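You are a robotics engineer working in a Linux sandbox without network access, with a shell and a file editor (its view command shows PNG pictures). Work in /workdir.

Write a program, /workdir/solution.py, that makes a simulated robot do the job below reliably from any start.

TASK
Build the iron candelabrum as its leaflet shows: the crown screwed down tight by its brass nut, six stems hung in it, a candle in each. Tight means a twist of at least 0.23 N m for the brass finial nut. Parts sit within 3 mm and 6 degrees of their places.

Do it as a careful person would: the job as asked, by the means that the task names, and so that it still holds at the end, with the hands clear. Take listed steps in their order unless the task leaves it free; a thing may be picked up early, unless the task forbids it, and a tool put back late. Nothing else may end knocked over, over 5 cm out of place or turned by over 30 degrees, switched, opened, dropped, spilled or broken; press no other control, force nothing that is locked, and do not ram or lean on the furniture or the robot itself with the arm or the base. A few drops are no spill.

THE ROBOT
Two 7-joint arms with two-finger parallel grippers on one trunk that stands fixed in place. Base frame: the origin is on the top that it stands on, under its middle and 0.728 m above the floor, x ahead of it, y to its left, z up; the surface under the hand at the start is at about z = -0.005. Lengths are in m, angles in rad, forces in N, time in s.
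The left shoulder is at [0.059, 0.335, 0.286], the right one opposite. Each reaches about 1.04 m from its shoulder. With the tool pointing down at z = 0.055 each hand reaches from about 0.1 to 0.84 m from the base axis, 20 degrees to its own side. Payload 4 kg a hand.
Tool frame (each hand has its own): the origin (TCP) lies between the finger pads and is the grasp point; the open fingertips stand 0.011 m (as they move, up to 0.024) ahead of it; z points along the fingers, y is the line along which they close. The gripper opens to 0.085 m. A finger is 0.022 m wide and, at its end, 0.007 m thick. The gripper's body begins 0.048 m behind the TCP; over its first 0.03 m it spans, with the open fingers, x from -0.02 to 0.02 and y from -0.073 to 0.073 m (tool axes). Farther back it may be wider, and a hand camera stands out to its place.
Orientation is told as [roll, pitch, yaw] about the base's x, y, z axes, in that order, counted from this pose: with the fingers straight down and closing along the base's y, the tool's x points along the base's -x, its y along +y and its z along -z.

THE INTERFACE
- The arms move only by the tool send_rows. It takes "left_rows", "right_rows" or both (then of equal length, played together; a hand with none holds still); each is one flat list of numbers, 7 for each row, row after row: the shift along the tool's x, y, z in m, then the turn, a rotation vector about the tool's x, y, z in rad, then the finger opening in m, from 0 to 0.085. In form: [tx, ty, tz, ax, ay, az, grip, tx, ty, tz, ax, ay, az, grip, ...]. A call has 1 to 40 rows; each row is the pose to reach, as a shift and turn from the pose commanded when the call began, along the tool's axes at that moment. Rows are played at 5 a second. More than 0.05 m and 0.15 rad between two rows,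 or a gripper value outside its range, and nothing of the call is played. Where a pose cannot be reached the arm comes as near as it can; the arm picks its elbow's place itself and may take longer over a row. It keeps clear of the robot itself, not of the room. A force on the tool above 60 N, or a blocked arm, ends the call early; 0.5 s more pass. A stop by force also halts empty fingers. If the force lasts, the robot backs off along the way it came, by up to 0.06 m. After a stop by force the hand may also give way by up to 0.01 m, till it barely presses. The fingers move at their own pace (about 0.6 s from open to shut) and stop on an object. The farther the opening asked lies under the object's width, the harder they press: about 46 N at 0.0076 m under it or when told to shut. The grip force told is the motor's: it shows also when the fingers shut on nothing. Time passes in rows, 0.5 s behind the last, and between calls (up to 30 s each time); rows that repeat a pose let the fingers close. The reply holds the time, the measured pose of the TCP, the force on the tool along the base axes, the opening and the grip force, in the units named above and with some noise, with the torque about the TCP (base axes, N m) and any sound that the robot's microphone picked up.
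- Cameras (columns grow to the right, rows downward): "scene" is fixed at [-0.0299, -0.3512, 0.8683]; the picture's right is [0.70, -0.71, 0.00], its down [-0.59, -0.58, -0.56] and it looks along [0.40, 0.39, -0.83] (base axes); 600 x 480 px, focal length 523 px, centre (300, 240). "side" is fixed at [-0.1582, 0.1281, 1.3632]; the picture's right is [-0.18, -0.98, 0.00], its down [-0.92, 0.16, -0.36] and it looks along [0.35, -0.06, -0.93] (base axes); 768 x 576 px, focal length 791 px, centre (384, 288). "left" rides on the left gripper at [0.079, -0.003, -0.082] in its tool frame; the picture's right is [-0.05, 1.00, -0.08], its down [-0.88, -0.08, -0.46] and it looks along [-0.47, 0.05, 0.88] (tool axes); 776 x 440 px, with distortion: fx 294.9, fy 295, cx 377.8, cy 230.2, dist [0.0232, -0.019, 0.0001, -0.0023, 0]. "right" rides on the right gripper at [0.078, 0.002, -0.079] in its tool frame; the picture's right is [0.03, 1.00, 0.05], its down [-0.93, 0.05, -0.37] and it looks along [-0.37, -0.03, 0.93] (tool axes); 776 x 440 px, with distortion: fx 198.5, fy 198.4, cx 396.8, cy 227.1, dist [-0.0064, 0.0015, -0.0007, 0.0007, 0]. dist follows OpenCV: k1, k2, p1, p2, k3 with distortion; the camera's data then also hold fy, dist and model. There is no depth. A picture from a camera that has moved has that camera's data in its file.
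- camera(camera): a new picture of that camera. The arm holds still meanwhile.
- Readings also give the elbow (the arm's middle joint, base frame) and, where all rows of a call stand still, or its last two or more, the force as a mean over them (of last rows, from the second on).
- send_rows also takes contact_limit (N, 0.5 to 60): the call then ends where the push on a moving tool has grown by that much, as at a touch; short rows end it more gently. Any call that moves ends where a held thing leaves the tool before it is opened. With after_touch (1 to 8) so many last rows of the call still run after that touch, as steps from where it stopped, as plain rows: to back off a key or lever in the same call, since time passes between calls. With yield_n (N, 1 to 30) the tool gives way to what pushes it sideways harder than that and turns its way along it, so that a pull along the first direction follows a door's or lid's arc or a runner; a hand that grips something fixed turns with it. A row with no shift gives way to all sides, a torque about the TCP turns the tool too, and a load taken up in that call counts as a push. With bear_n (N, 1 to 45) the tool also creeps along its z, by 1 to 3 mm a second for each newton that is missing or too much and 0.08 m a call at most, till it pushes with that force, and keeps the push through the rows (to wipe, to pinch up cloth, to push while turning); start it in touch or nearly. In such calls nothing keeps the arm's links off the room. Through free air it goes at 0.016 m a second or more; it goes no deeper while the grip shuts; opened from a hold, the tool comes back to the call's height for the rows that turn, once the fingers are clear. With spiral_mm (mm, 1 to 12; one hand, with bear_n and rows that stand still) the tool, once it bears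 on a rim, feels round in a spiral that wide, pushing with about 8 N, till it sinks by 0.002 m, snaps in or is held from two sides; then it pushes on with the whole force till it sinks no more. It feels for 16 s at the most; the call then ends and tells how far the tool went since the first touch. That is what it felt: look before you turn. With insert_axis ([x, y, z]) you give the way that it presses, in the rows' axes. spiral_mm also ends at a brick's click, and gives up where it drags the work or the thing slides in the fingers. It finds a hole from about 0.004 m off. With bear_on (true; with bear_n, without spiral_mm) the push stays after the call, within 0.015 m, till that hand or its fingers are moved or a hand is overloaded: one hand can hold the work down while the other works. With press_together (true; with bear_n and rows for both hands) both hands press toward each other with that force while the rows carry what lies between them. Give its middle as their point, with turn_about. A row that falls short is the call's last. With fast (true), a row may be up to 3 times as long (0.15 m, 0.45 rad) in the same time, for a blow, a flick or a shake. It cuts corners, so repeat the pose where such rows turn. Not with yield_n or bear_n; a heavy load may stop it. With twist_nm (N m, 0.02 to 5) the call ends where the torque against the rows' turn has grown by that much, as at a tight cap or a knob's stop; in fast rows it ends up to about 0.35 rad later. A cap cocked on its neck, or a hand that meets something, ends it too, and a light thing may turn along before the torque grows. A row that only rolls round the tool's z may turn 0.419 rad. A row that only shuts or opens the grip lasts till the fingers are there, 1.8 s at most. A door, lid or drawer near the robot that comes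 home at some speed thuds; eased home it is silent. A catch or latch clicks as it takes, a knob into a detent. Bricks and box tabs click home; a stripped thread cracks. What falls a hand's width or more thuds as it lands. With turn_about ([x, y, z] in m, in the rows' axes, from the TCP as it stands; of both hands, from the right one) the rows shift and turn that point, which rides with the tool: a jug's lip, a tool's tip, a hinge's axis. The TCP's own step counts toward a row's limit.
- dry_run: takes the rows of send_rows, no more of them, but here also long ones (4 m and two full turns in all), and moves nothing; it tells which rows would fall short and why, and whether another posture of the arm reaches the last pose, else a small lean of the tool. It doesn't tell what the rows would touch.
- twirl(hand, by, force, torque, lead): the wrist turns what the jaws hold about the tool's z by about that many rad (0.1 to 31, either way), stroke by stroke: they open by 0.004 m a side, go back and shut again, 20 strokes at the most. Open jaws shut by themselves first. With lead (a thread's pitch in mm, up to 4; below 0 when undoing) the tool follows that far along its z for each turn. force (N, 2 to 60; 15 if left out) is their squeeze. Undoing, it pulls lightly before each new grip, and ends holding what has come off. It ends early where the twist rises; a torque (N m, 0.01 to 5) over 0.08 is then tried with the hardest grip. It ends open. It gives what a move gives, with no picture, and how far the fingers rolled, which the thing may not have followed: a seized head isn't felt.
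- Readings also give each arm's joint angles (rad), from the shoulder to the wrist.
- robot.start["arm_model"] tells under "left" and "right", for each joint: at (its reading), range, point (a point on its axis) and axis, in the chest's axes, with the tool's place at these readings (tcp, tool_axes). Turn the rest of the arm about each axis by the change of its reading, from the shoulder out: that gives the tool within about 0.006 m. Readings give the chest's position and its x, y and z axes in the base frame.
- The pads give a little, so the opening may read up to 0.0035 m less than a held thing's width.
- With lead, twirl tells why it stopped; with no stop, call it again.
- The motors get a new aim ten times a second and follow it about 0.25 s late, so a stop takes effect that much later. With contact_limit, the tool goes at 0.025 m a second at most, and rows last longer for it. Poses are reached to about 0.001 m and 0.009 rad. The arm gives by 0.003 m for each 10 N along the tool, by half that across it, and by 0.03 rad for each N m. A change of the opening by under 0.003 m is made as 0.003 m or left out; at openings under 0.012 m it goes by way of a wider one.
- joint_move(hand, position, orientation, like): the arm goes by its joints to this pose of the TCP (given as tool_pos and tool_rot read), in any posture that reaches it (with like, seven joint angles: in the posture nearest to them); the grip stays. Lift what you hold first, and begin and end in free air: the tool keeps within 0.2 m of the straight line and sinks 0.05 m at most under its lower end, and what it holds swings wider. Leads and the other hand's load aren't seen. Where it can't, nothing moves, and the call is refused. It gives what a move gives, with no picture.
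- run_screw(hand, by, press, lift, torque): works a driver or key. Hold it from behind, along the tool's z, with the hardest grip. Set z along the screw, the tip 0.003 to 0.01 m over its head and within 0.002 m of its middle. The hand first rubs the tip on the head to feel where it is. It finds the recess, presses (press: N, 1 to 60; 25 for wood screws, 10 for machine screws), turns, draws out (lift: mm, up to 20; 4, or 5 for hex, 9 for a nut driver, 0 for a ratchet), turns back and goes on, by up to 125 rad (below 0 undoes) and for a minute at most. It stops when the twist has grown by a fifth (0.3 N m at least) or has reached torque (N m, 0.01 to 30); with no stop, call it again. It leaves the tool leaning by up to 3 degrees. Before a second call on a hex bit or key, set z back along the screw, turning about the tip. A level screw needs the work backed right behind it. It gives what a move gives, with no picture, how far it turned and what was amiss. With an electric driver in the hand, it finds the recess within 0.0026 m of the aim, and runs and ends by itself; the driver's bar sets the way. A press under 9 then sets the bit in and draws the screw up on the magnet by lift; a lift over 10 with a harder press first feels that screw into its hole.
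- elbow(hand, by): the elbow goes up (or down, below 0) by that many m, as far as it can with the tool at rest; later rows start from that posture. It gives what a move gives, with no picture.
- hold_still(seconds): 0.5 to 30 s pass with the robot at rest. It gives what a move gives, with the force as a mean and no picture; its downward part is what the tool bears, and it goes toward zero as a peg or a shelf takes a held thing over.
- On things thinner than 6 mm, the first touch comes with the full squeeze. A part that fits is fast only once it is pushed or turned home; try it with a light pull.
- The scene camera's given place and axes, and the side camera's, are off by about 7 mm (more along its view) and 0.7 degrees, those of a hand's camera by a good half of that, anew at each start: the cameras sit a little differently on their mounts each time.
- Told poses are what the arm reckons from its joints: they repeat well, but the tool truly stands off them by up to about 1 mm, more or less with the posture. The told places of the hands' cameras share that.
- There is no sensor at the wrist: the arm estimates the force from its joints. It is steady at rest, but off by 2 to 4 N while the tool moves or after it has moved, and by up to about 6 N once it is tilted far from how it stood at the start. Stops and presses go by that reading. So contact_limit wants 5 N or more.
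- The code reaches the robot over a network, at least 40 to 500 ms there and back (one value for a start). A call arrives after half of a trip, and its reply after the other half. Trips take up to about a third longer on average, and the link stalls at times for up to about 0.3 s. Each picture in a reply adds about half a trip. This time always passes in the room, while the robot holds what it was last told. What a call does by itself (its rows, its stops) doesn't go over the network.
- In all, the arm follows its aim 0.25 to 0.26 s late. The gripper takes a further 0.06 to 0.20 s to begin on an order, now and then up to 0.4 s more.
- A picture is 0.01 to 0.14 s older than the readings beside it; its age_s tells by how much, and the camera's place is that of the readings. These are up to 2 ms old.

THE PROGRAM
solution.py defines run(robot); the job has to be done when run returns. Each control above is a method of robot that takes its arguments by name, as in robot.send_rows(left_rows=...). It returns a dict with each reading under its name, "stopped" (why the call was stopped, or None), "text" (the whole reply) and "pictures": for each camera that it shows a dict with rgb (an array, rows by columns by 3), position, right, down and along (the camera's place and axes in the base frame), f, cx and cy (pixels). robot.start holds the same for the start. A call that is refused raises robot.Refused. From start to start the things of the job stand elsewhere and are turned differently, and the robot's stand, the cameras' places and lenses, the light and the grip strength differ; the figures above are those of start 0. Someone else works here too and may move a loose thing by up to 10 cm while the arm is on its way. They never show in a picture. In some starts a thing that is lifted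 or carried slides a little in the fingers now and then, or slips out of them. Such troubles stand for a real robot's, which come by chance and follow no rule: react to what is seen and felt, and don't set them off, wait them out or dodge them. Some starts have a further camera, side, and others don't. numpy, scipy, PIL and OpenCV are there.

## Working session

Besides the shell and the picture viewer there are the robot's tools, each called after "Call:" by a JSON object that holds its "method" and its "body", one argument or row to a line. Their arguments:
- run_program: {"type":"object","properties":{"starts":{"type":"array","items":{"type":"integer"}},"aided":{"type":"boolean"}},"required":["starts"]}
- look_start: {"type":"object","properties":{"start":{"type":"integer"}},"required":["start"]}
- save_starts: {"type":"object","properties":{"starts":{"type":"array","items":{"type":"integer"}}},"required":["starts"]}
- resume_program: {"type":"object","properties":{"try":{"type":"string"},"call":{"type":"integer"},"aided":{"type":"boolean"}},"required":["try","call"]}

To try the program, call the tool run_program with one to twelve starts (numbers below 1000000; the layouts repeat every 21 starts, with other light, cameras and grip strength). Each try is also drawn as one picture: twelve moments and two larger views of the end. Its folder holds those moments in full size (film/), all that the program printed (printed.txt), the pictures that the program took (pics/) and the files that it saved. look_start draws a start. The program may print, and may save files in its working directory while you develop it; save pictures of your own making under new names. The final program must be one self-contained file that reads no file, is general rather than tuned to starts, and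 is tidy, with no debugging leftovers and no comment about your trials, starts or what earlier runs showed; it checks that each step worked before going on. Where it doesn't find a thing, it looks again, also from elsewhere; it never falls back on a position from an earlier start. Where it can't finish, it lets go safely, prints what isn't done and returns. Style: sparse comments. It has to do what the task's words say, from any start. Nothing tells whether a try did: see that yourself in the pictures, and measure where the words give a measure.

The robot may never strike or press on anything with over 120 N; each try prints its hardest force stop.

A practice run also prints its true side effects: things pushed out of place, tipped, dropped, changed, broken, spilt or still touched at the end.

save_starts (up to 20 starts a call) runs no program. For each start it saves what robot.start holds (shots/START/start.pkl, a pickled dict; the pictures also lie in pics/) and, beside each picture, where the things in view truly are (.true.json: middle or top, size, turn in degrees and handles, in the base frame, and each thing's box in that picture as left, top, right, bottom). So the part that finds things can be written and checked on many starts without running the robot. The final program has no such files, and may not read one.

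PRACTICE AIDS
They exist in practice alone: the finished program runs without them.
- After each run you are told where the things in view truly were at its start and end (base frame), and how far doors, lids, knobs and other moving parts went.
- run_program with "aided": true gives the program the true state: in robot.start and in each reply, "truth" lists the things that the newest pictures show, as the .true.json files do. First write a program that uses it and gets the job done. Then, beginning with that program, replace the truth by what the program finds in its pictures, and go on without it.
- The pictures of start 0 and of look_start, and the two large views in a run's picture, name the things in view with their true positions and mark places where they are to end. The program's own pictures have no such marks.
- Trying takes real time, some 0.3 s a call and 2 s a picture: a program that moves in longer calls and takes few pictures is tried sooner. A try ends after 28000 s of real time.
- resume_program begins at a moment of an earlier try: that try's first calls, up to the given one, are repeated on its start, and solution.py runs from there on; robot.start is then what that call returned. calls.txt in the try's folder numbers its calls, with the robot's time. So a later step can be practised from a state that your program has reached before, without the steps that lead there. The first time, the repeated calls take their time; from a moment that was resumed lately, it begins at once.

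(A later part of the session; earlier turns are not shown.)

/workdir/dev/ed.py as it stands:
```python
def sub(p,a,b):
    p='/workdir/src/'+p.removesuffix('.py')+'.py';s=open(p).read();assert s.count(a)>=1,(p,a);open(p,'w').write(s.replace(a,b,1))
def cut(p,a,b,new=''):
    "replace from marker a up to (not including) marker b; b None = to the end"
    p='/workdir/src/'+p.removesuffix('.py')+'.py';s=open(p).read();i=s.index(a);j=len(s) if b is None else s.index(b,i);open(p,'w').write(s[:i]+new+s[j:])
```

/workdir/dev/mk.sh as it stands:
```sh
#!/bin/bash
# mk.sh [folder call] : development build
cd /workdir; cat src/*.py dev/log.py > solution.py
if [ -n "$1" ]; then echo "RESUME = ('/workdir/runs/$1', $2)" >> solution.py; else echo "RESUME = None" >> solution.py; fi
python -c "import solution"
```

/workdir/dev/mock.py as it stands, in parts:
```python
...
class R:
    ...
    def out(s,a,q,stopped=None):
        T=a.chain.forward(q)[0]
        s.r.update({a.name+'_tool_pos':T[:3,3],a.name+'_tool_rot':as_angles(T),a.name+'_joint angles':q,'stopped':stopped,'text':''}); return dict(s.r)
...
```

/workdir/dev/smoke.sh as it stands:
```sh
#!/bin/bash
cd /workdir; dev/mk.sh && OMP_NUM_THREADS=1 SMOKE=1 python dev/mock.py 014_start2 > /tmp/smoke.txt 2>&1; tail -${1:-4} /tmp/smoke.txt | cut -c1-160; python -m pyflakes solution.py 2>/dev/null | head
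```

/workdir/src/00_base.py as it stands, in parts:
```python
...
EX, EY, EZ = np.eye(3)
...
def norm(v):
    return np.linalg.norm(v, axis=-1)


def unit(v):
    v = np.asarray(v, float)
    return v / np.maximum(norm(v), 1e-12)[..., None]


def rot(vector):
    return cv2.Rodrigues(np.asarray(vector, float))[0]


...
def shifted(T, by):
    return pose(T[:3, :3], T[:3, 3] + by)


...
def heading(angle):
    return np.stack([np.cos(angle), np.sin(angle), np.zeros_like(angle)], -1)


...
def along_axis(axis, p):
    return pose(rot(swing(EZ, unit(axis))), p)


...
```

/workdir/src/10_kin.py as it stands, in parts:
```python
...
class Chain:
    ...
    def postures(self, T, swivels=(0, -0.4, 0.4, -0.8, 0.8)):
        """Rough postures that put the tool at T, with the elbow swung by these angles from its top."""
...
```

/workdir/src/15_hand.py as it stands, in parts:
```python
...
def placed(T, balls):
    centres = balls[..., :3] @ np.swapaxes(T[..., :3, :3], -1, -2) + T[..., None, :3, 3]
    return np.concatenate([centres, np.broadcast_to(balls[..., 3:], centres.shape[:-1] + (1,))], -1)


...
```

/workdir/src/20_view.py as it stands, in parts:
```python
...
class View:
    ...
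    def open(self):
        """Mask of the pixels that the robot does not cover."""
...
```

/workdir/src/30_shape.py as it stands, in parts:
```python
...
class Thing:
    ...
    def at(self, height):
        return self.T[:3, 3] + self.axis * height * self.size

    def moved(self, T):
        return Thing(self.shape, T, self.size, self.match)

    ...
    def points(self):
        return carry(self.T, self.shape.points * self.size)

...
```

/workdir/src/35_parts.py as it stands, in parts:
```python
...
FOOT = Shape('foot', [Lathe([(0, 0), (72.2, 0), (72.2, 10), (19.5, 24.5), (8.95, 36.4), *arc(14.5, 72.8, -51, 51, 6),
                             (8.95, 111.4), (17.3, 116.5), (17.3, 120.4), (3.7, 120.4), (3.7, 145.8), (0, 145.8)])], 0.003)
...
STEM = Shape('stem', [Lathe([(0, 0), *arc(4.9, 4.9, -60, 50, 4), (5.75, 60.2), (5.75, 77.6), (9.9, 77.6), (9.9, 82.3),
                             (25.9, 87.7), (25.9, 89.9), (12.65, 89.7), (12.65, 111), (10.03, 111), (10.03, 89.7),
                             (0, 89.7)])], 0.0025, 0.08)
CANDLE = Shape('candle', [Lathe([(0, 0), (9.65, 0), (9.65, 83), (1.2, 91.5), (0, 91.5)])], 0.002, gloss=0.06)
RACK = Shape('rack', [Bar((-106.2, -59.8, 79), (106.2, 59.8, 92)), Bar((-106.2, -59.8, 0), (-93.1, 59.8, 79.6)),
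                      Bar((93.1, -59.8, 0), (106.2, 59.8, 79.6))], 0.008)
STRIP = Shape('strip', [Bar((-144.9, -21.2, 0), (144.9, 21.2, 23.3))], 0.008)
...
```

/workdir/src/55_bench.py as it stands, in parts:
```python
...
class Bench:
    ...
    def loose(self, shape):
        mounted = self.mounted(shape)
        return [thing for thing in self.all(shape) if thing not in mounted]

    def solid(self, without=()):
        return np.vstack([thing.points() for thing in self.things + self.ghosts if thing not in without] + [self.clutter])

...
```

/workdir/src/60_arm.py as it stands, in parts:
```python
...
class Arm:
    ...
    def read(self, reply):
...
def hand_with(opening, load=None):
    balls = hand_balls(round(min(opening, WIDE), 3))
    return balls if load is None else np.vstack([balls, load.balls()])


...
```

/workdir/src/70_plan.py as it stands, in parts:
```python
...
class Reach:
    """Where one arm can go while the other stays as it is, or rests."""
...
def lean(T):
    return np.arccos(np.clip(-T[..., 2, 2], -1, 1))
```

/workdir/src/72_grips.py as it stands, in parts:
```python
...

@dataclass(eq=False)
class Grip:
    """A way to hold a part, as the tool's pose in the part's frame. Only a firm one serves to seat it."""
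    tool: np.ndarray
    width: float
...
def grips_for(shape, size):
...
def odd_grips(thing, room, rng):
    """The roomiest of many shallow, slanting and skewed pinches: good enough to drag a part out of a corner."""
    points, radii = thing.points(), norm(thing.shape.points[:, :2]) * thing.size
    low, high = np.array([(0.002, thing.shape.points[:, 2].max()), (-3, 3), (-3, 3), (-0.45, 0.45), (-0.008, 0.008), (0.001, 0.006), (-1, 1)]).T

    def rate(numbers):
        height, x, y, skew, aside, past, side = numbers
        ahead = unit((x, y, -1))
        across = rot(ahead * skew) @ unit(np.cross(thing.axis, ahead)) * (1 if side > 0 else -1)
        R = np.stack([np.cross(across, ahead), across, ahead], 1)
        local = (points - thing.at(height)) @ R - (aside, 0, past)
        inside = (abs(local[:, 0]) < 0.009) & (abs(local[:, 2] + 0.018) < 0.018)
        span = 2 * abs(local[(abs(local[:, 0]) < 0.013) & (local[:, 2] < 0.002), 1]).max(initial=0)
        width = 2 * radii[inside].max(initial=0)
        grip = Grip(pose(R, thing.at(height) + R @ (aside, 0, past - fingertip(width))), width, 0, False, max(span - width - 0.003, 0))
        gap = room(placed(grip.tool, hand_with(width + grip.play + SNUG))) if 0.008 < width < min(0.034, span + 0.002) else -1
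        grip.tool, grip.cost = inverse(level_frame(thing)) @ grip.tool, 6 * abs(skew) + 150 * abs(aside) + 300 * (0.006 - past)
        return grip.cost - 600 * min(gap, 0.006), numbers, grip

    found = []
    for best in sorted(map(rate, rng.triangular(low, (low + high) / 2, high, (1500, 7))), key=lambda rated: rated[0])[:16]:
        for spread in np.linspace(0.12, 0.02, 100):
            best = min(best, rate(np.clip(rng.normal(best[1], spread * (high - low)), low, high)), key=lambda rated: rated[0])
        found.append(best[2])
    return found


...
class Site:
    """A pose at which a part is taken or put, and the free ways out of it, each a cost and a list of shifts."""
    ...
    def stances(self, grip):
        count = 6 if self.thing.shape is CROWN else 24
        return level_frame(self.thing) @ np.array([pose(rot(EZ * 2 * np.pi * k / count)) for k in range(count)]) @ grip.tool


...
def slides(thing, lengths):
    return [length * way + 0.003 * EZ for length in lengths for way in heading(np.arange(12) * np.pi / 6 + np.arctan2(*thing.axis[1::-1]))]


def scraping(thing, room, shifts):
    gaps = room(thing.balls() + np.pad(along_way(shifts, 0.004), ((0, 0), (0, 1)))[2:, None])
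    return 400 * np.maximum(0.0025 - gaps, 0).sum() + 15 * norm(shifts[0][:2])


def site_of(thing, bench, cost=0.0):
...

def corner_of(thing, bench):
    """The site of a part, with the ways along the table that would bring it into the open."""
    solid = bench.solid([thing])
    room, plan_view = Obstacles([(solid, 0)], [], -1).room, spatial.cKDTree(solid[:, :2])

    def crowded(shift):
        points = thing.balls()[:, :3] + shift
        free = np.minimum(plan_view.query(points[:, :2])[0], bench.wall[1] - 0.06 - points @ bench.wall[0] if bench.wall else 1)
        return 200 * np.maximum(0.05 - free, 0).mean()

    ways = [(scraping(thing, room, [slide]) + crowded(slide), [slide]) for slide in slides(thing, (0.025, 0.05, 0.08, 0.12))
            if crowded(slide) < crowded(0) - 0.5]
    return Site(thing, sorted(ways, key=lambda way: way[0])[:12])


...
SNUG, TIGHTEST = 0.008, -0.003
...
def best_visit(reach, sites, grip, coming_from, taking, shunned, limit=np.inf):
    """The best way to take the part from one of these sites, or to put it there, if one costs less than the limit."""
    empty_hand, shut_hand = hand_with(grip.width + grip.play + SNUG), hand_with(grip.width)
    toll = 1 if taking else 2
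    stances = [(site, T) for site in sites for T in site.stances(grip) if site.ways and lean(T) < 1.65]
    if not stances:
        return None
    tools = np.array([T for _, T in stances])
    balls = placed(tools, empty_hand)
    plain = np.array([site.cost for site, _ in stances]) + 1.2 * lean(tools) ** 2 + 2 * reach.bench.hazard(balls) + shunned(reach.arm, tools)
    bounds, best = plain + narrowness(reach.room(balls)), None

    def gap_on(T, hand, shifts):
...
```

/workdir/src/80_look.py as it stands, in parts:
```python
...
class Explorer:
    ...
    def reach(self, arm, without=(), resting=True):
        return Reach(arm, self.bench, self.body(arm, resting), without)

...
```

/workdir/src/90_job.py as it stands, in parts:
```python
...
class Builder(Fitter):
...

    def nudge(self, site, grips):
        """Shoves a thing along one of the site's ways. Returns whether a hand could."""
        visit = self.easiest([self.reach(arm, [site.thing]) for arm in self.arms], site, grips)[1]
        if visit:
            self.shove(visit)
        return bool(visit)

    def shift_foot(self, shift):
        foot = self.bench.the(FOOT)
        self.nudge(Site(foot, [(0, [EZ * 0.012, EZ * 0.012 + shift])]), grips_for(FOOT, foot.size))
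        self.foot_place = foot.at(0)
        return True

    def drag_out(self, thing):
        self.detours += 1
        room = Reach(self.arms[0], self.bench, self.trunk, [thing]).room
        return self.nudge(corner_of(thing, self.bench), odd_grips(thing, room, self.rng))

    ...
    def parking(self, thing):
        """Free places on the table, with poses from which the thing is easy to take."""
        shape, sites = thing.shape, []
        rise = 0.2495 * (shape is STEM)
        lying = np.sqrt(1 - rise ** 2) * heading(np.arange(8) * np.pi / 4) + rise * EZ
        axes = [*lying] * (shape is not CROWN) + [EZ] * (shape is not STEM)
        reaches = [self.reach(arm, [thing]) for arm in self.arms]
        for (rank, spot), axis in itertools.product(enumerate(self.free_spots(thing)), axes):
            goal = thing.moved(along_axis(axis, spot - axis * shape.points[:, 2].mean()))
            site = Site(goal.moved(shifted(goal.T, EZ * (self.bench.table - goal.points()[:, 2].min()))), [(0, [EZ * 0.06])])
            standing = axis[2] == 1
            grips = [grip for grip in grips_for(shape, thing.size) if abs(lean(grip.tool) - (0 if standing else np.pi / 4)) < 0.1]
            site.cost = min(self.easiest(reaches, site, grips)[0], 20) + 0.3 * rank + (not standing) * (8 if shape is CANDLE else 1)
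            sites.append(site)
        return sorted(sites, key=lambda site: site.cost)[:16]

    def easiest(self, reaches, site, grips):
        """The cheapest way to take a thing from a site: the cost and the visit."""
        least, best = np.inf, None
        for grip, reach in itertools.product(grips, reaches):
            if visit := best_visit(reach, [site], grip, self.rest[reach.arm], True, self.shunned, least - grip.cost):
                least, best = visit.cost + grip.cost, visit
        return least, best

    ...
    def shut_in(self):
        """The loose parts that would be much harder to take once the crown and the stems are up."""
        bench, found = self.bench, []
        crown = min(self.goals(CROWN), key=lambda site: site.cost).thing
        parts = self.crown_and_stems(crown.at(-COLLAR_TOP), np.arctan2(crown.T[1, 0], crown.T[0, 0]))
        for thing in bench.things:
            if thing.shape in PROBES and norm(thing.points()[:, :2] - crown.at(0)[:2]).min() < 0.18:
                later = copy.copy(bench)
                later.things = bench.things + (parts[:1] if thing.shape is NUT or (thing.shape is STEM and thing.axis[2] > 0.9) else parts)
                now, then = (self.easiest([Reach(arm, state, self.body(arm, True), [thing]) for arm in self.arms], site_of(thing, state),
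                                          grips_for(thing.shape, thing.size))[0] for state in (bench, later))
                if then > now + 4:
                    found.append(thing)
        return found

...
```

```bash
cd /workdir && cat > /tmp/pre14.py <<'E'
b=B.bench
st=b.loose(STEM)[-1]
site=corner_of(st,b); print([(round(c,1),np.round(w[0]*1e3)) for c,w in site.ways])
room = Reach(B.arms[0], b, B.trunk, [st]).room
t0=time.time();G=odd_grips(st,room,B.rng);print(time.time()-t0)
for g in G:
    T=site.stances(g)[0]; gap=room(placed(T,hand_with(g.width+g.play+SNUG)))
    print('w%.0f+%.0f c%.1f'%(g.width*1e3,g.play*1e3,g.cost),np.round(T[:3,2],2),np.round(T[:3,0],1),'gap %.0f'%(gap*1e3),[(len(a.chain.postures(T)),len(B.reach(a,[st]).postures(T)[0])) for a in B.arms],[v and round(v.cost,1) for a in B.arms for v in [best_visit(B.reach(a,[st]),[site],g,a.q,True,B.shunned)]])
sys.exit()
E
PRE="$(cat /tmp/pre14.py)" python dev/mock.py 017_start14 233 2>&1 | head -50
```

```text
[(np.float64(1.7), array([80.,  6.,  3.])), (np.float64(1.8), array([108., -51.,   3.])), (np.float64(1.8), array([ 72., -34.,   3.])), (np.float64(2.0), array([99., 68.,  3.])), (np.float64(2.0), array([120.,  10.,   3.])), (np.float64(2.4), array([66., 45.,  3.])), (np.float64(3.0), array([50.,  4.,  3.])), (np.float64(3.3), array([ 45., -21.,   3.])), (np.float64(4.4), array([41., 28.,  3.])), (np.float64(5.7), array([ 28., -41.,   3.])), (np.float64(6.4), array([25.,  2.,  3.])), (np.float64(6.4), array([34., 72.,  3.]))]
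2.391845226287842
w11+0 c0.2 [-0.34  0.28 -0.9 ] [-0.7 -0.7  0.1] gap -10 [(0, 0), (14, 14)] [None, None]
w9+0 c0.1 [ 0.03  0.25 -0.97] [-0.8 -0.6 -0.2] gap -11 [(18, 17), (18, 18)] [None, None]
w24+0 c1.0 [-0.48 -0.25 -0.84] [-0.7 -0.5  0.5] gap -5 [(18, 7), (15, 7)] [None, None]
w10+0 c0.7 [-0.52  0.46 -0.72] [ 0.7  0.7 -0. ] gap -11 [(0, 0), (18, 11)] [None, None]
w11+0 c0.7 [-0.18  0.27 -0.95] [0.8 0.6 0. ] gap -11 [(17, 17), (18, 18)] [None, None]
w9+0 c1.0 [ 0.2   0.22 -0.95] [0.8 0.5 0.3] gap -11 [(18, 16), (18, 0)] [None, None]
w11+0 c1.9 [ 0.17 -0.33 -0.93] [-0.9 -0.4 -0. ] gap -10 [(18, 18), (14, 14)] [None, None]
w10+0 c2.0 [-0.32  0.27 -0.91] [-0.8 -0.6  0.1] gap -10 [(0, 0), (18, 14)] [None, None]
w11+0 c0.6 [-0.57  0.48 -0.66] [ 0.6  0.8 -0. ] gap -10 [(0, 0), (18, 0)] [None, None]
w24+14 c0.6 [-0.27  0.34 -0.9 ] [0.8 0.6 0. ] gap -11 [(0, 0), (14, 14)] [None, None]
w11+0 c0.4 [-0.16  0.36 -0.92] [0.8 0.6 0.1] gap -10 [(0, 0), (16, 6)] [None, None]
w11+0 c1.3 [-0.13  0.28 -0.95] [0.8 0.6 0.1] gap -10 [(17, 17), (18, 18)] [None, None]
w11+0 c1.1 [-0.09  0.37 -0.92] [-0.8 -0.5 -0.1] gap -11 [(0, 0), (16, 10)] [None, None]
w10+0 c1.2 [-0.21  0.29 -0.94] [0.8 0.6 0. ] gap -10 [(0, 0), (18, 16)] [None, None]
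w24+20 c0.9 [-0.08  0.26 -0.96] [0.8 0.6 0.1] gap -10 [(17, 17), (18, 18)] [None, None]
w10+0 c1.1 [ 0.14 -0.34 -0.93] [-0.9 -0.4  0. ] gap -11 [(18, 18), (14, 12)] [None, None]
```

```bash
cd /workdir && python - <<'E'
exec(open('dev/ed.py').read())
sub('72_grips','(-3, 3), (-3, 3), (-0.45','(-1.2, 1.2), (-1.2, 1.2), (-0.45')
sub('72_grips','ahead = unit((x, y, -1))','ahead = -rot((x, y, 0))[:, 2]')
sub('72_grips','''        gap = room(placed(grip.tool, hand_with(width + grip.play + SNUG))) if 0.008 < width < min(0.034, span + 0.002) else -1
''','''        if not (0.008 < width < 0.034 and -0.002 < span - width < 0.014):
            return np.inf, numbers, grip
        gaps = room(placed(grip.tool, hand_with(width + grip.play + SNUG))[:, None])
''')
sub('72_grips','return grip.cost - 600 * min(gap, 0.006), numbers, grip','return grip.cost + 600 * np.maximum(0.005 - gaps, 0).sum(), numbers, grip')
sub('72_grips','rng.triangular(low, (low + high) / 2, high, (1500, 7))','rng.uniform(low, high, (3000, 7))')
sub('72_grips','[:16]:\n        for spread in np.linspace(0.12, 0.02, 100)','[:20]:\n        for spread in np.linspace(0.1, 0.01, 150)')
E
dev/mk.sh;PRE="$(cat /tmp/pre14.py)" python dev/mock.py 017_start14 233 2>&1 | tail -21
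```

```text
3.4026920795440674
w24+0 c2.9 [-0.39  0.34 -0.85] [ 0.7  0.7 -0.1] gap 0 [(0, 0), (16, 12)] [None, None]
w24+0 c1.8 [-0.4   0.43 -0.81] [ 0.7  0.7 -0. ] gap -1 [(0, 0), (18, 10)] [None, None]
w24+4 c3.8 [-0.37  0.57 -0.74] [ 0.9  0.5 -0.1] gap 5 [(0, 0), (18, 18)] [None, None]
w24+0 c3.1 [-0.46 -0.39 -0.8 ] [ 0.8  0.2 -0.6] gap 4 [(18, 16), (16, 6)] [None, None]
w24+0 c3.8 [-0.42 -0.34 -0.84] [-0.9 -0.1  0.5] gap 5 [(18, 18), (18, 11)] [np.float64(12.4), np.float64(11.5)]
w24+0 c4.1 [-0.4   0.42 -0.81] [-0.5 -0.8 -0.2] gap -7 [(0, 0), (18, 10)] [None, None]
w24+4 c3.4 [-0.4   0.52 -0.75] [-0.9 -0.5  0.1] gap 5 [(0, 0), (18, 11)] [None, None]
w24+1 c3.6 [-0.38  0.59 -0.71] [ 0.9  0.5 -0.1] gap 7 [(0, 0), (18, 13)] [None, np.float64(13.9)]
w24+0 c2.0 [-0.42  0.2  -0.89] [-0.6 -0.8  0.1] gap -5 [(0, 0), (15, 9)] [None, None]
w24+0 c2.8 [-0.44 -0.38 -0.81] [-0.8 -0.2  0.5] gap 3 [(18, 18), (16, 10)] [None, None]
w24+3 c2.9 [-0.41  0.32 -0.85] [-0.8 -0.5  0.2] gap 0 [(0, 0), (14, 12)] [None, None]
w24+1 c2.0 [-0.45  0.01 -0.89] [ 0.5  0.8 -0.3] gap -9 [(16, 8), (16, 7)] [None, None]
w24+0 c1.7 [-0.41  0.44 -0.8 ] [-0.8 -0.6  0.1] gap -1 [(0, 0), (18, 7)] [None, None]
w24+0 c3.2 [-0.38  0.62 -0.69] [0.8 0.6 0. ] gap 5 [(0, 0), (18, 9)] [None, None]
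w24+0 c2.2 [-0.4   0.46 -0.79] [-0.8 -0.6  0. ] gap 0 [(0, 0), (18, 10)] [None, None]
w24+4 c3.8 [-0.39  0.53 -0.75] [-0.9 -0.5  0.1] gap 5 [(0, 0), (18, 11)] [None, None]
w24+0 c3.8 [-0.38  0.48 -0.79] [ 0.8  0.5 -0.1] gap 5 [(0, 0), (18, 15)] [None, None]
w24+0 c1.8 [-0.4   0.42 -0.81] [-0.8 -0.6  0.1] gap -1 [(0, 0), (18, 10)] [None, None]
w24+3 c3.8 [-0.44  0.24 -0.87] [-0.4 -0.9 -0.1] gap -9 [(0, 0), (16, 6)] [None, None]
w24+5 c3.5 [-0.4   0.4  -0.83] [-0.9 -0.4  0.2] gap 5 [(0, 0), (16, 12)] [None, None]
```

```bash
cd /workdir && python - <<'E'
exec(open('dev/ed.py').read())
sub('72_grips','''def corner_of(thing, bench):
    """The site of a part, with the ways along the table that would bring it into the open."""''','''def ways_out(thing, bench):
    """A site for each way along the table that would bring a part more into the open."""''')
cut('72_grips','    ways = [(scraping(thing, room, [slide]) + crowded','''

@dataclass(eq=False)
class Visit''','''    sites = [Site(thing, [(0, [slide])], scraping(thing, room, [slide]) + crowded(slide))
             for slide in slides(thing, (0.025, 0.05, 0.08, 0.12)) if crowded(slide) < crowded(0) - 0.5]
    return sorted(sites, key=lambda site: site.cost)[:14]
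''')
sub('72_grips','if site.ways and lean(T) < 1.65]','if lean(T) < 1.65]')
sub('90_job','''def nudge(self, site, grips):
        """Shoves a thing along one of the site's ways. Returns whether a hand could."""
        visit = self.easiest([self.reach(arm, [site.thing]) for arm in self.arms], site, grips)[1]''','''def nudge(self, thing, sites, grips):
        """Shoves a thing along the way of one of its sites. Returns whether a hand could."""
        visit = self.easiest([self.reach(arm, [thing]) for arm in self.arms], sites, grips)[1]''')
sub('90_job','self.nudge(Site(foot, [(0, [EZ * 0.012, EZ * 0.012 + shift])]),','self.nudge(foot, [Site(foot, [(0, [EZ * 0.012, EZ * 0.012 + shift])])],')
sub('90_job','self.nudge(corner_of(thing, self.bench),','self.nudge(thing, ways_out(thing, self.bench),')
sub('90_job','''reaches, site, grips):
        """The cheapest way to take a thing from a site''','''reaches, sites, grips):
        """The cheapest way to take a thing from one of these sites''')
sub('90_job','if visit := best_visit(reach, [site], grip','if visit := best_visit(reach, sites, grip')
sub('90_job','self.easiest(reaches, site, grips)','self.easiest(reaches, [site], grips)')
sub('90_job','site_of(thing, state),','[site_of(thing, state)],')
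E
dev/mk.sh
cat > dev/pre_drop.py <<'E'
b=B.bench; rg=np.random.default_rng(int(os.environ.get('SEED',0))); out=[]
for trial in range(int(os.environ.get('N',10))):
    shape=[STEM,CANDLE][trial%2]
    th=b.loose(shape)[0]; T0=th.T; solid=b.solid([th]); tree=spatial.cKDTree(solid)
    def gap(T):
        P=th.moved(T).points(); return min(tree.query(P)[0].min()-.002,(b.wall[1]-P@b.wall[0]).min(),min(norm(P[:,:2]-c).min()-.05 for c in((0,0),(.06,.33),(.06,-.33))))
    while 1:
        p=th.at(0)+(B.foot_place-th.at(0))*rg.uniform(0,1)+rg.normal(size=3)*.06; a=rg.uniform(0,6.3); rise=.2495*(shape is STEM)
        T=along_axis(np.sqrt(1-rise**2)*heading(a)+rise*EZ,p); T=shifted(T,EZ*(b.table-th.moved(T).points()[:,2].min()))
        if gap(T)>.002 and spatial.cKDTree(np.vstack([t.points() for t in b.things if t.shape in(RACK,STRIP,FOOT)]+[b.clutter])[:,:2]).query(th.moved(T).points()[:,:2])[0].min()>.004: break
    way=heading(a+np.pi/2+(rg.normal()*1.0 if shape is STEM else 0)); hit=False
    for k in range(int(rg.uniform(.03,.25)/.002)):
        if gap(shifted(T,way*.002))<.001: hit=True; break
        T=shifted(T,way*.002)
    th.T=T; t0=time.time(); R2=[B.reach(a,[th]) for a in B.arms]
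    c=B.easiest(R2,[site_of(th,b)],grips_for(shape,th.size))[0]; c2=None
    if c>15: c2=B.easiest(R2,ways_out(th,b),odd_grips(th,Reach(B.arms[0],b,B.trunk,[th]).room,B.rng))[0]
    print(shape.name[0],'%.0f'%c,'' if c2 is None else '-> %.0f'%c2,end='; '); out.append((shape.name,T,c,c2)); th.T=T0
print(); pickle.dump(out,open('/tmp/drop_%s.pkl'%sys.argv[1],'wb'))
sys.exit()
E
cat > dev/t_drop.sh <<'E'
#!/bin/bash
cd /workdir; one() { c=$(grep "STEP.*\[1, 1, 5, 0\]" runs/$1/printed.txt | head -1 | cut -d' ' -f4); echo "$1 $c $(OMP_NUM_THREADS=1 PRE="$(cat dev/pre_drop.py)" python dev/mock.py $1 $c 2>&1 | tail -3)"; }; export -f one
printf '%s\n' "$@" | xargs -P2 -I{} bash -c 'one {}'
E
chmod +x dev/t_drop.sh; time dev/t_drop.sh 021_start{11,12,13,15,16,17} 017_start{2,3,4,5}
```

```text
021_start12 288 s inf -> 21; c inf -> inf; s 5 ; c inf -> inf; s 7 ; c inf -> inf; s 6 ; c 7 ; s 8 ; c inf -> inf; 
021_start11 239 s 25 -> 26; c 4 ; s 14 ; c inf -> inf; s 9 ; c inf -> 9; s 4 ; c 3 ; s 32 -> 26; c inf -> inf; 
021_start15 332 s 31 -> 32; c inf -> 20; s inf -> 6; c 7 ; s 14 ; c 5 ; s 3 ; c 4 ; s 6 ; c 3 ; 
021_start13 208 s 24 -> 28; c inf -> 16; s 6 ; c inf -> 12; s 5 ; c inf -> inf; s 2 ; c inf -> inf; s 18 -> 22; c 24 -> inf; 
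021_start16 248 s 3 ; c inf -> 13; s 6 ; c 4 ; s inf -> 40; c 28 -> inf; s 3 ; c 3 ; s 3 ; c inf -> inf; 
021_start17 225 s 3 ; c inf -> 15; s 10 ; c inf -> 10; s 2 ; c inf -> 69; s 5 ; c 9 ; s 3 ; c inf -> inf; 
017_start2 265 s 31 -> 31; c inf -> 15; s 22 -> 23; c 9 ; s 7 ; c 11 ; s 6 ; c 7 ; s 6 ; c inf -> 15; 
017_start3 249 s inf -> 12; c inf -> inf; s 4 ; c inf -> inf; s 3 ; c inf -> inf; s 4 ; c inf -> 13; s 3 ; c 4 ; 
017_start4 202 s 15 ; c inf -> inf; s 13 ; c inf -> inf; s 3 ; c inf -> inf; s inf -> 8; c inf -> inf; s inf -> inf; c 7 ; 
017_start5 261 s 18 -> 20; c inf -> 42; s inf -> 14; c 8 ; s inf -> 7; c inf -> inf; s inf -> 26; c 6 ; s 4 ; c inf -> 8; 
real	3m55.154s
user	6m46.029s
sys	0m0.524s
```

```bash
cd /workdir && dev/smoke.sh 2 && dev/mk.sh
```

```text
STEP at call 426 t0 cpu35 [1, 1, 6, 6]
UNDONE [] t1470 cpu35
```

Call:
{"method": "run_program", "body": {
  "starts": [8,10,11,14,18,19,20,21],
  "aided": true
}}

```text
start 8: the program ran to its end; ended at 1120 s after 432 calls; force stops 0; side effects: none; picture: runs/022_start8/film.png
truly, at the start (base frame, m): candelabrum foot middle [0.342, 0.054, 0.07], turned -135.0 degrees; iron crown ring middle [0.415, 0.354, 0.008], turned -84.0 degrees; iron candle stem middle [0.43, -0.167, 0.067], turned -93.0 degrees; thin dinner candle middle [0.298, -0.117, 0.047], turned -93.0 degrees; iron candle stem middle [0.426, -0.239, 0.067], turned -93.0 degrees; thin dinner candle middle [0.295, -0.167, 0.047], turned -93.0 degrees; iron candle stem middle [0.422, -0.31, 0.067], turned -93.0 degrees; thin dinner candle middle [0.292, -0.217, 0.047], turned -93.0 degrees; iron candle stem middle [0.502, -0.171, 0.067], turned -93.0 degrees; thin dinner candle middle [0.289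, -0.266, 0.047], turned -93.0 degrees; iron candle stem middle [0.498, -0.243, 0.067], turned -93.0 degrees; thin dinner candle middle [0.286, -0.316, 0.047], turned -93.0 degrees; iron candle stem middle [0.494, -0.315, 0.067], turned -93.0 degrees; thin dinner candle middle [0.283, -0.366, 0.047], turned -93.0 degrees; brass finial nut middle [0.136, 0.25, 0.01], turned 78.0 degrees; small red wine bottle middle [0.245, -0.61, 0.074], turned 87.0 degrees
truly, at the end (base frame, m): candelabrum foot middle [0.341, 0.055, 0.07], turned -141.0 degrees; iron crown ring middle [0.341, 0.055, 0.133], turned -96.0 degrees; iron candle stem middle [0.433, -0.014, 0.112], turned -81.0 degrees; thin dinner candle middle [0.329, -0.06, 0.194], turned -97.0 degrees; iron candle stem middle [0.249, 0.123, 0.112], turned -36.0 degrees; thin dinner candle middle [0.433, -0.014, 0.194], turned -66.0 degrees; iron candle stem middle [0.236, 0.008, 0.112], turned -21.0 degrees; thin dinner candle middle [0.236, 0.008, 0.194], turned -51.0 degrees; iron candle stem middle [0.329, -0.06, 0.112], turned -96.0 degrees; thin dinner candle middle [0.353, 0.169, 0.194], turned -21.0 degrees; iron candle stem middle [0.354, 0.169, 0.112], turned -51.0 degrees; thin dinner candle middle [0.447, 0.101, 0.194], turned -81.0 degrees; iron candle stem middle [0.446, 0.101, 0.112], turned -36.0 degrees; thin dinner candle middle [0.249, 0.123, 0.194], turned -126.0 degrees; brass finial nut middle [0.341, 0.055, 0.154], turned -72.0 degrees; turned oak post middle [0.034, -0.609, 0.115], turned -93.0 degrees

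start 10: the program ran to its end; ended at 1123 s after 423 calls; force stops 0; side effects: none; picture: runs/022_start10/film.png
truly, at the start (base frame, m): candelabrum foot middle [0.279, 0.087, 0.068], turned -114.0 degrees; iron crown ring middle [0.47, 0.404, 0.008], turned -21.0 degrees; iron candle stem middle [0.209, -0.097, 0.065], turned -134.0 degrees; thin dinner candle middle [0.153, 0.015, 0.046], turned -134.0 degrees; iron candle stem middle [0.161, -0.147, 0.065], turned -134.0 degrees; thin dinner candle middle [0.119, -0.019, 0.046], turned -134.0 degrees; iron candle stem middle [0.055, -0.159, 0.012], turned 102.0 degrees; thin dinner candle middle [0.086, -0.054, 0.046], turned -134.0 degrees; iron candle stem middle [0.303, -0.215, 0.012], turned 57.0 degrees; thin dinner candle middle [0.052, -0.089, 0.046], turned -134.0 degrees; iron candle stem middle [0.211, -0.195, 0.065], turned -134.0 degrees; thin dinner candle middle [0.018, -0.124, 0.046], turned -134.0 degrees; iron candle stem middle [0.162, -0.246, 0.065], turned -134.0 degrees; thin dinner candle middle [-0.016, -0.159, 0.046], turned -134.0 degrees; brass finial nut middle [0.257, 0.302, 0.01], turned 144.0 degrees; candelabrum leaflet middle [0.606, 0.045, 0.14], turned -134.0 degrees
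truly, at the end (base frame, m): candelabrum foot middle [0.279, 0.086, 0.068], turned -114.0 degrees; iron crown ring middle [0.279, 0.087, 0.129], turned -70.0 degrees; iron candle stem middle [0.208, 0.001, 0.109], turned -131.0 degrees; thin dinner candle middle [0.207, 0.0, 0.189], turned -130.0 degrees; iron candle stem middle [0.317, -0.018, 0.109], turned -115.0 degrees; thin dinner candle middle [0.317, -0.018, 0.189], turned -115.0 degrees; iron candle stem middle [0.352, 0.171, 0.109], turned -57.0 degrees; thin dinner candle middle [0.171, 0.106, 0.189], turned -115.0 degrees; iron candle stem middle [0.242, 0.191, 0.109], turned -16.0 degrees; thin dinner candle middle [0.39, 0.066, 0.189], turned -86.0 degrees; iron candle stem middle [0.39, 0.066, 0.109], turned -67.0 degrees; thin dinner candle middle [0.352, 0.172, 0.189], turned -70.0 degrees; iron candle stem middle [0.17, 0.106, 0.109], turned -145.0 degrees; thin dinner candle middle [0.243, 0.192, 0.189], turned -70.0 degrees; brass finial nut middle [0.279, 0.086, 0.15], turned -9.0 degrees

start 11: the program ran to its end; ended at 1028 s after 418 calls; force stops 0; side effects: none; picture: runs/022_start11/film.png
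truly, at the start (base frame, m): candelabrum foot middle [0.406, 0.197, 0.076], turned 166.0 degrees; iron crown ring middle [0.339, 0.449, 0.013], turned 179.0 degrees; iron candle stem middle [0.441, -0.077, 0.074], turned -93.0 degrees; thin dinner candle middle [0.296, -0.025, 0.053], turned -93.0 degrees; iron candle stem middle [0.437, -0.151, 0.074], turned -93.0 degrees; thin dinner candle middle [0.294, -0.076, 0.053], turned -93.0 degrees; iron candle stem middle [0.433, -0.224, 0.074], turned -93.0 degrees; thin dinner candle middle [0.291, -0.127, 0.053], turned -93.0 degrees; iron candle stem middle [0.611, -0.077, 0.018], turned -21.0 degrees; thin dinner candle middle [0.288, -0.178, 0.053], turned -93.0 degrees; iron candle stem middle [0.511, -0.155, 0.074], turned -93.0 degrees; thin dinner candle middle [0.285, -0.229, 0.053], turned -93.0 degrees; iron candle stem middle [0.605, -0.267, 0.018], turned 163.0 degrees; thin dinner candle middle [0.282, -0.28, 0.053], turned -93.0 degrees; brass finial nut middle [0.196, 0.252, 0.015], turned -49.0 degrees; candelabrum leaflet middle [0.65, 0.229, 0.133], turned -100.0 degrees
truly, at the end (base frame, m): candelabrum foot middle [0.405, 0.198, 0.076], turned 155.0 degrees; iron crown ring middle [0.406, 0.198, 0.141], turned 169.0 degrees; iron candle stem middle [0.522, 0.175, 0.12], turned -42.0 degrees; thin dinner candle middle [0.329, 0.11, 0.204], turned -86.0 degrees; iron candle stem middle [0.291, 0.22, 0.12], turned -41.0 degrees; thin dinner candle middle [0.444, 0.087, 0.204], turned -87.0 degrees; iron candle stem middle [0.444, 0.087, 0.12], turned -26.0 degrees; thin dinner candle middle [0.522, 0.175, 0.204], turned -41.0 degrees; iron candle stem middle [0.484, 0.287, 0.12], turned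 168.0 degrees; thin dinner candle middle [0.291, 0.22, 0.204], turned -42.0 degrees; iron candle stem middle [0.329, 0.11, 0.12], turned -56.0 degrees; thin dinner candle middle [0.484, 0.287, 0.204], turned -11.0 degrees; iron candle stem middle [0.368, 0.31, 0.12], turned -61.0 degrees; thin dinner candle middle [0.369, 0.31, 0.204], turned -26.0 degrees; brass finial nut middle [0.405, 0.198, 0.163], turned -133.0 degrees; turned oak post middle [0.077, -0.574, 0.074], turned -93.0 degrees

start 14: the program ran to its end; ended at 980 s after 396 calls; force stops 0; side effects: none; picture: runs/022_start14/film.png
truly, at the start (base frame, m): candelabrum foot middle [0.333, 0.028, 0.061], turned 8.0 degrees; iron crown ring middle [0.329, 0.368, 0.005], turned -74.0 degrees; iron candle stem middle [0.338, -0.112, 0.058], turned -94.0 degrees; thin dinner candle middle [0.217, -0.066, 0.04], turned -94.0 degrees; iron candle stem middle [0.333, -0.177, 0.058], turned -94.0 degrees; thin dinner candle middle [0.214, -0.111, 0.04], turned -94.0 degrees; iron candle stem middle [0.329, -0.242, 0.058], turned -94.0 degrees; thin dinner candle middle [0.211, -0.156, 0.04], turned -94.0 degrees; iron candle stem middle [0.403, -0.116, 0.058], turned -94.0 degrees; thin dinner candle middle [0.208, -0.201, 0.04], turned -94.0 degrees; iron candle stem middle [0.472, -0.17, 0.009], turned -136.0 degrees; thin dinner candle middle [0.205, -0.246, 0.04], turned -94.0 degrees; iron candle stem middle [0.535, -0.24, 0.009], turned -29.0 degrees; thin dinner candle middle [0.202, -0.291, 0.04], turned -94.0 degrees; brass finial nut middle [0.129, 0.177, 0.007], turned -29.0 degrees; opened merlot bottle middle [0.454, -0.375, 0.147], turned -15.0 degrees
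truly, at the end (base frame, m): candelabrum foot middle [0.387, 0.098, 0.061], turned 10.0 degrees; iron crown ring middle [0.388, 0.098, 0.118], turned -90.0 degrees; iron candle stem middle [0.478, 0.149, 0.099], turned -60.0 degrees; thin dinner candle middle [0.297, 0.046, 0.173], turned -75.0 degrees; iron candle stem middle [0.298, 0.15, 0.099], turned -76.0 degrees; thin dinner candle middle [0.387, -0.006, 0.173], turned -75.0 degrees; iron candle stem middle [0.297, 0.046, 0.099], turned -45.0 degrees; thin dinner candle middle [0.478, 0.045, 0.173], turned -60.0 degrees; iron candle stem middle [0.478, 0.045, 0.099], turned -105.0 degrees; thin dinner candle middle [0.479, 0.149, 0.173], turned -45.0 degrees; iron candle stem middle [0.389, 0.202, 0.099], turned -21.0 degrees; thin dinner candle middle [0.389, 0.201, 0.173], turned -37.0 degrees; iron candle stem middle [0.387, -0.006, 0.099], turned 23.0 degrees; thin dinner candle middle [0.298, 0.15, 0.173], turned -77.0 degrees; brass finial nut middle [0.387, 0.098, 0.137], turned -48.0 degrees; turned oak post middle [-0.025, -0.568, 0.059], turned -94.0 degrees

start 18: the program ran to its end; ended at 998 s after 411 calls; force stops 0; side effects: none; picture: runs/022_start18/film.png
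truly, at the start (base frame, m): candelabrum foot middle [0.411, -0.174, 0.065], turned 82.0 degrees; iron crown ring middle [0.255, 0.111, 0.008], turned 121.0 degrees; iron candle stem middle [0.441, -0.346, 0.062], turned -85.0 degrees; thin dinner candle middle [0.315, -0.317, 0.044], turned -85.0 degrees; iron candle stem middle [0.446, -0.412, 0.062], turned -85.0 degrees; thin dinner candle middle [0.319, -0.363, 0.044], turned -85.0 degrees; iron candle stem middle [0.452, -0.479, 0.062], turned -85.0 degrees; thin dinner candle middle [0.323, -0.409, 0.044], turned -85.0 degrees; iron candle stem middle [0.507, -0.341, 0.062], turned -85.0 degrees; thin dinner candle middle [0.327, -0.455, 0.044], turned -85.0 degrees; iron candle stem middle [0.589, -0.404, 0.012], turned -138.0 degrees; thin dinner candle middle [0.331, -0.501, 0.044], turned -85.0 degrees; iron candle stem middle [0.584, -0.477, 0.012], turned -93.0 degrees; thin dinner candle middle [0.335, -0.547, 0.044], turned -85.0 degrees; brass finial nut middle [0.235, -0.14, 0.01], turned -15.0 degrees; candelabrum leaflet middle [0.596, -0.056, 0.131], turned -87.0 degrees
truly, at the end (base frame, m): candelabrum foot middle [0.411, -0.174, 0.065], turned 82.0 degrees; iron crown ring middle [0.412, -0.174, 0.123], turned 120.0 degrees; iron candle stem middle [0.518, -0.174, 0.104], turned -45.0 degrees; thin dinner candle middle [0.359, -0.266, 0.181], turned -90.0 degrees; iron candle stem middle [0.36, -0.266, 0.104], turned -60.0 degrees; thin dinner candle middle [0.466, -0.266, 0.18], turned -90.0 degrees; iron candle stem middle [0.359, -0.082, 0.104], turned -29.0 degrees; thin dinner candle middle [0.518, -0.174, 0.18], turned -60.0 degrees; iron candle stem middle [0.465, -0.081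, 0.104], turned -90.0 degrees; thin dinner candle middle [0.306, -0.174, 0.18], turned -30.0 degrees; iron candle stem middle [0.306, -0.175, 0.104], turned 124.0 degrees; thin dinner candle middle [0.359, -0.082, 0.18], turned -14.0 degrees; iron candle stem middle [0.466, -0.266, 0.104], turned -36.0 degrees; thin dinner candle middle [0.465, -0.081, 0.18], turned -15.0 degrees; brass finial nut middle [0.411, -0.174, 0.143], turned 159.0 degrees; ice bucket middle [0.131, -0.556, 0.086], turned -151.0 degrees

start 19: the program ran to its end; ended at 1254 s after 469 calls; force stops 0; side effects: none; picture: runs/022_start19/film.png
truly, at the start (base frame, m): candelabrum foot middle [0.34, 0.012, 0.064], turned 45.0 degrees; iron crown ring middle [0.262, 0.334, 0.005], turned -14.0 degrees; iron candle stem middle [0.346, -0.147, 0.009], turned 168.0 degrees; thin dinner candle middle [0.292, -0.118, 0.043], turned -90.0 degrees; iron candle stem middle [0.422, -0.228, 0.062], turned -90.0 degrees; thin dinner candle middle [0.292, -0.166, 0.043], turned -90.0 degrees; iron candle stem middle [0.422, -0.297, 0.062], turned -90.0 degrees; thin dinner candle middle [0.292, -0.214, 0.043], turned -90.0 degrees; iron candle stem middle [0.491, -0.159, 0.062], turned -90.0 degrees; thin dinner candle middle [0.293, -0.262, 0.043], turned -90.0 degrees; iron candle stem middle [0.491, -0.227, 0.062], turned -90.0 degrees; thin dinner candle middle [0.293, -0.309, 0.043], turned -90.0 degrees; iron candle stem middle [0.545, -0.275, 0.009], turned 162.0 degrees; thin dinner candle middle [0.293, -0.357, 0.043], turned -90.0 degrees; brass finial nut middle [0.33, 0.181, 0.007], turned -27.0 degrees; opened syrah bottle middle [0.662, -0.406, 0.146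], turned 21.0 degrees
truly, at the end (base frame, m): candelabrum foot middle [0.34, 0.012, 0.064], turned 46.0 degrees; iron crown ring middle [0.341, 0.013, 0.125], turned 0.0 degrees; iron candle stem middle [0.395, 0.107, 0.105], turned -168.0 degrees; thin dinner candle middle [0.287, -0.083, 0.183], turned -74.0 degrees; iron candle stem middle [0.287, -0.083, 0.105], turned -28.0 degrees; thin dinner candle middle [0.397, -0.083, 0.183], turned -75.0 degrees; iron candle stem middle [0.285, 0.107, 0.105], turned 0.0 degrees; thin dinner candle middle [0.451, 0.012, 0.183], turned -60.0 degrees; iron candle stem middle [0.451, 0.012, 0.105], turned -60.0 degrees; thin dinner candle middle [0.231, 0.011, 0.183], turned -75.0 degrees; iron candle stem middle [0.231, 0.012, 0.105], turned -75.0 degrees; thin dinner candle middle [0.395, 0.107, 0.183], turned -106.0 degrees; iron candle stem middle [0.396, -0.083, 0.105], turned 45.0 degrees; thin dinner candle middle [0.286, 0.107, 0.183], turned -120.0 degrees; brass finial nut middle [0.34, 0.012, 0.145], turned -71.0 degrees; opened merlot bottle middle [0.098, 0.541, 0.146], turned -38.0 degrees

start 20: the program ran to its end; ended at 1971 s after 645 calls; force stops 0; side effects: none; picture: runs/022_start20/film.png
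truly, at the start (base frame, m): candelabrum foot middle [0.252, 0.068, 0.077], turned 158.0 degrees; iron crown ring middle [0.268, 0.45, 0.013], turned -86.0 degrees; iron candle stem middle [0.326, -0.124, 0.074], turned -89.0 degrees; thin dinner candle middle [0.193, -0.082, 0.054], turned -89.0 degrees; iron candle stem middle [0.328, -0.198, 0.074], turned -89.0 degrees; thin dinner candle middle [0.194, -0.134, 0.054], turned -89.0 degrees; iron candle stem middle [0.329, -0.273, 0.074], turned -89.0 degrees; thin dinner candle middle [0.195, -0.186, 0.054], turned -89.0 degrees; iron candle stem middle [0.459, -0.146, 0.018], turned 171.0 degrees; thin dinner candle middle [0.196, -0.238, 0.054], turned -89.0 degrees; iron candle stem middle [0.402, -0.197, 0.074], turned -89.0 degrees; thin dinner candle middle [0.197, -0.289, 0.054], turned -89.0 degrees; iron candle stem middle [0.501, -0.319, 0.018], turned -35.0 degrees; thin dinner candle middle [0.198, -0.341, 0.054], turned -89.0 degrees; brass finial nut middle [0.081, 0.221, 0.015], turned -159.0 degrees; framed grape picture middle [0.57, -0.545, 0.084], turned 1.0 degrees
truly, at the end (base frame, m): candelabrum foot middle [0.228, 0.069, 0.077], turned 180.0 degrees; iron crown ring middle [0.229, 0.07, 0.143], turned -68.0 degrees; iron candle stem middle [0.347, 0.053, 0.121], turned -15.0 degrees; thin dinner candle middle [0.156, -0.025, 0.206], turned -83.0 degrees; iron candle stem middle [0.303, 0.164, 0.121], turned -27.0 degrees; thin dinner candle middle [0.274, -0.041, 0.206], turned -76.0 degrees; iron candle stem middle [0.156, -0.025, 0.121], turned 45.0 degrees; thin dinner candle middle [0.347, 0.053, 0.206], turned -53.0 degrees; iron candle stem middle [0.112, 0.086, 0.121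], turned 89.0 degrees; thin dinner candle middle [0.303, 0.164, 0.206], turned -53.0 degrees; iron candle stem middle [0.274, -0.041, 0.121], turned -53.0 degrees; thin dinner candle middle [0.112, 0.085, 0.206], turned -67.0 degrees; iron candle stem middle [0.185, 0.18, 0.121], turned -15.0 degrees; thin dinner candle middle [0.186, 0.18, 0.206], turned -128.0 degrees; brass finial nut middle [0.228, 0.069, 0.165], turned 36.0 degrees; carafe middle [0.02, 0.606, 0.131], turned -60.0 degrees

start 21: the program ran to its end; ended at 1016 s after 398 calls; force stops 0; side effects: none; picture: runs/022_start21/film.png
truly, at the start (base frame, m): candelabrum foot middle [0.391, 0.029, 0.072], turned 40.0 degrees; iron crown ring middle [0.287, 0.37, 0.009], turned -87.0 degrees; iron candle stem middle [0.425, -0.147, 0.069], turned -84.0 degrees; thin dinner candle middle [0.292, -0.118, 0.049], turned -84.0 degrees; iron candle stem middle [0.433, -0.22, 0.069], turned -84.0 degrees; thin dinner candle middle [0.298, -0.168, 0.049], turned -84.0 degrees; iron candle stem middle [0.44, -0.293, 0.069], turned -84.0 degrees; thin dinner candle middle [0.303, -0.219, 0.049], turned -84.0 degrees; iron candle stem middle [0.498, -0.14, 0.069], turned -84.0 degrees; thin dinner candle middle [0.308, -0.269, 0.049], turned -84.0 degrees; iron candle stem middle [0.505, -0.213, 0.069], turned -84.0 degrees; thin dinner candle middle [0.313, -0.32, 0.049], turned -84.0 degrees; iron candle stem middle [0.602, -0.28, 0.013], turned 177.0 degrees; thin dinner candle middle [0.319, -0.37, 0.049], turned -84.0 degrees; brass finial nut middle [0.141, 0.202, 0.011], turned 137.0 degrees; candelabrum leaflet middle [0.616, 0.168, 0.14], turned -85.0 degrees
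truly, at the end (base frame, m): candelabrum foot middle [0.391, 0.029, 0.072], turned 40.0 degrees; iron crown ring middle [0.392, 0.028, 0.136], turned -60.0 degrees; iron candle stem middle [0.509, 0.029, 0.115], turned -30.0 degrees; thin dinner candle middle [0.334, -0.074, 0.198], turned -75.0 degrees; iron candle stem middle [0.45, 0.129, 0.115], turned -45.0 degrees; thin dinner candle middle [0.451, -0.072, 0.198], turned -60.0 degrees; iron candle stem middle [0.333, 0.129, 0.115], turned -30.0 degrees; thin dinner candle middle [0.509, 0.028, 0.198], turned -44.0 degrees; iron candle stem middle [0.275, 0.027, 0.115], turned -60.0 degrees; thin dinner candle middle [0.275, 0.027, 0.198], turned -60.0 degrees; iron candle stem middle [0.334, -0.073, 0.115], turned -45.0 degrees; thin dinner candle middle [0.45, 0.129, 0.198], turned -29.0 degrees; iron candle stem middle [0.451, -0.072, 0.115], turned -38.0 degrees; thin dinner candle middle [0.333, 0.129, 0.198], turned 15.0 degrees; brass finial nut middle [0.391, 0.029, 0.157], turned -2.0 degrees; turned oak post middle [0.122, -0.633, 0.066], turned -84.0 degrees
```

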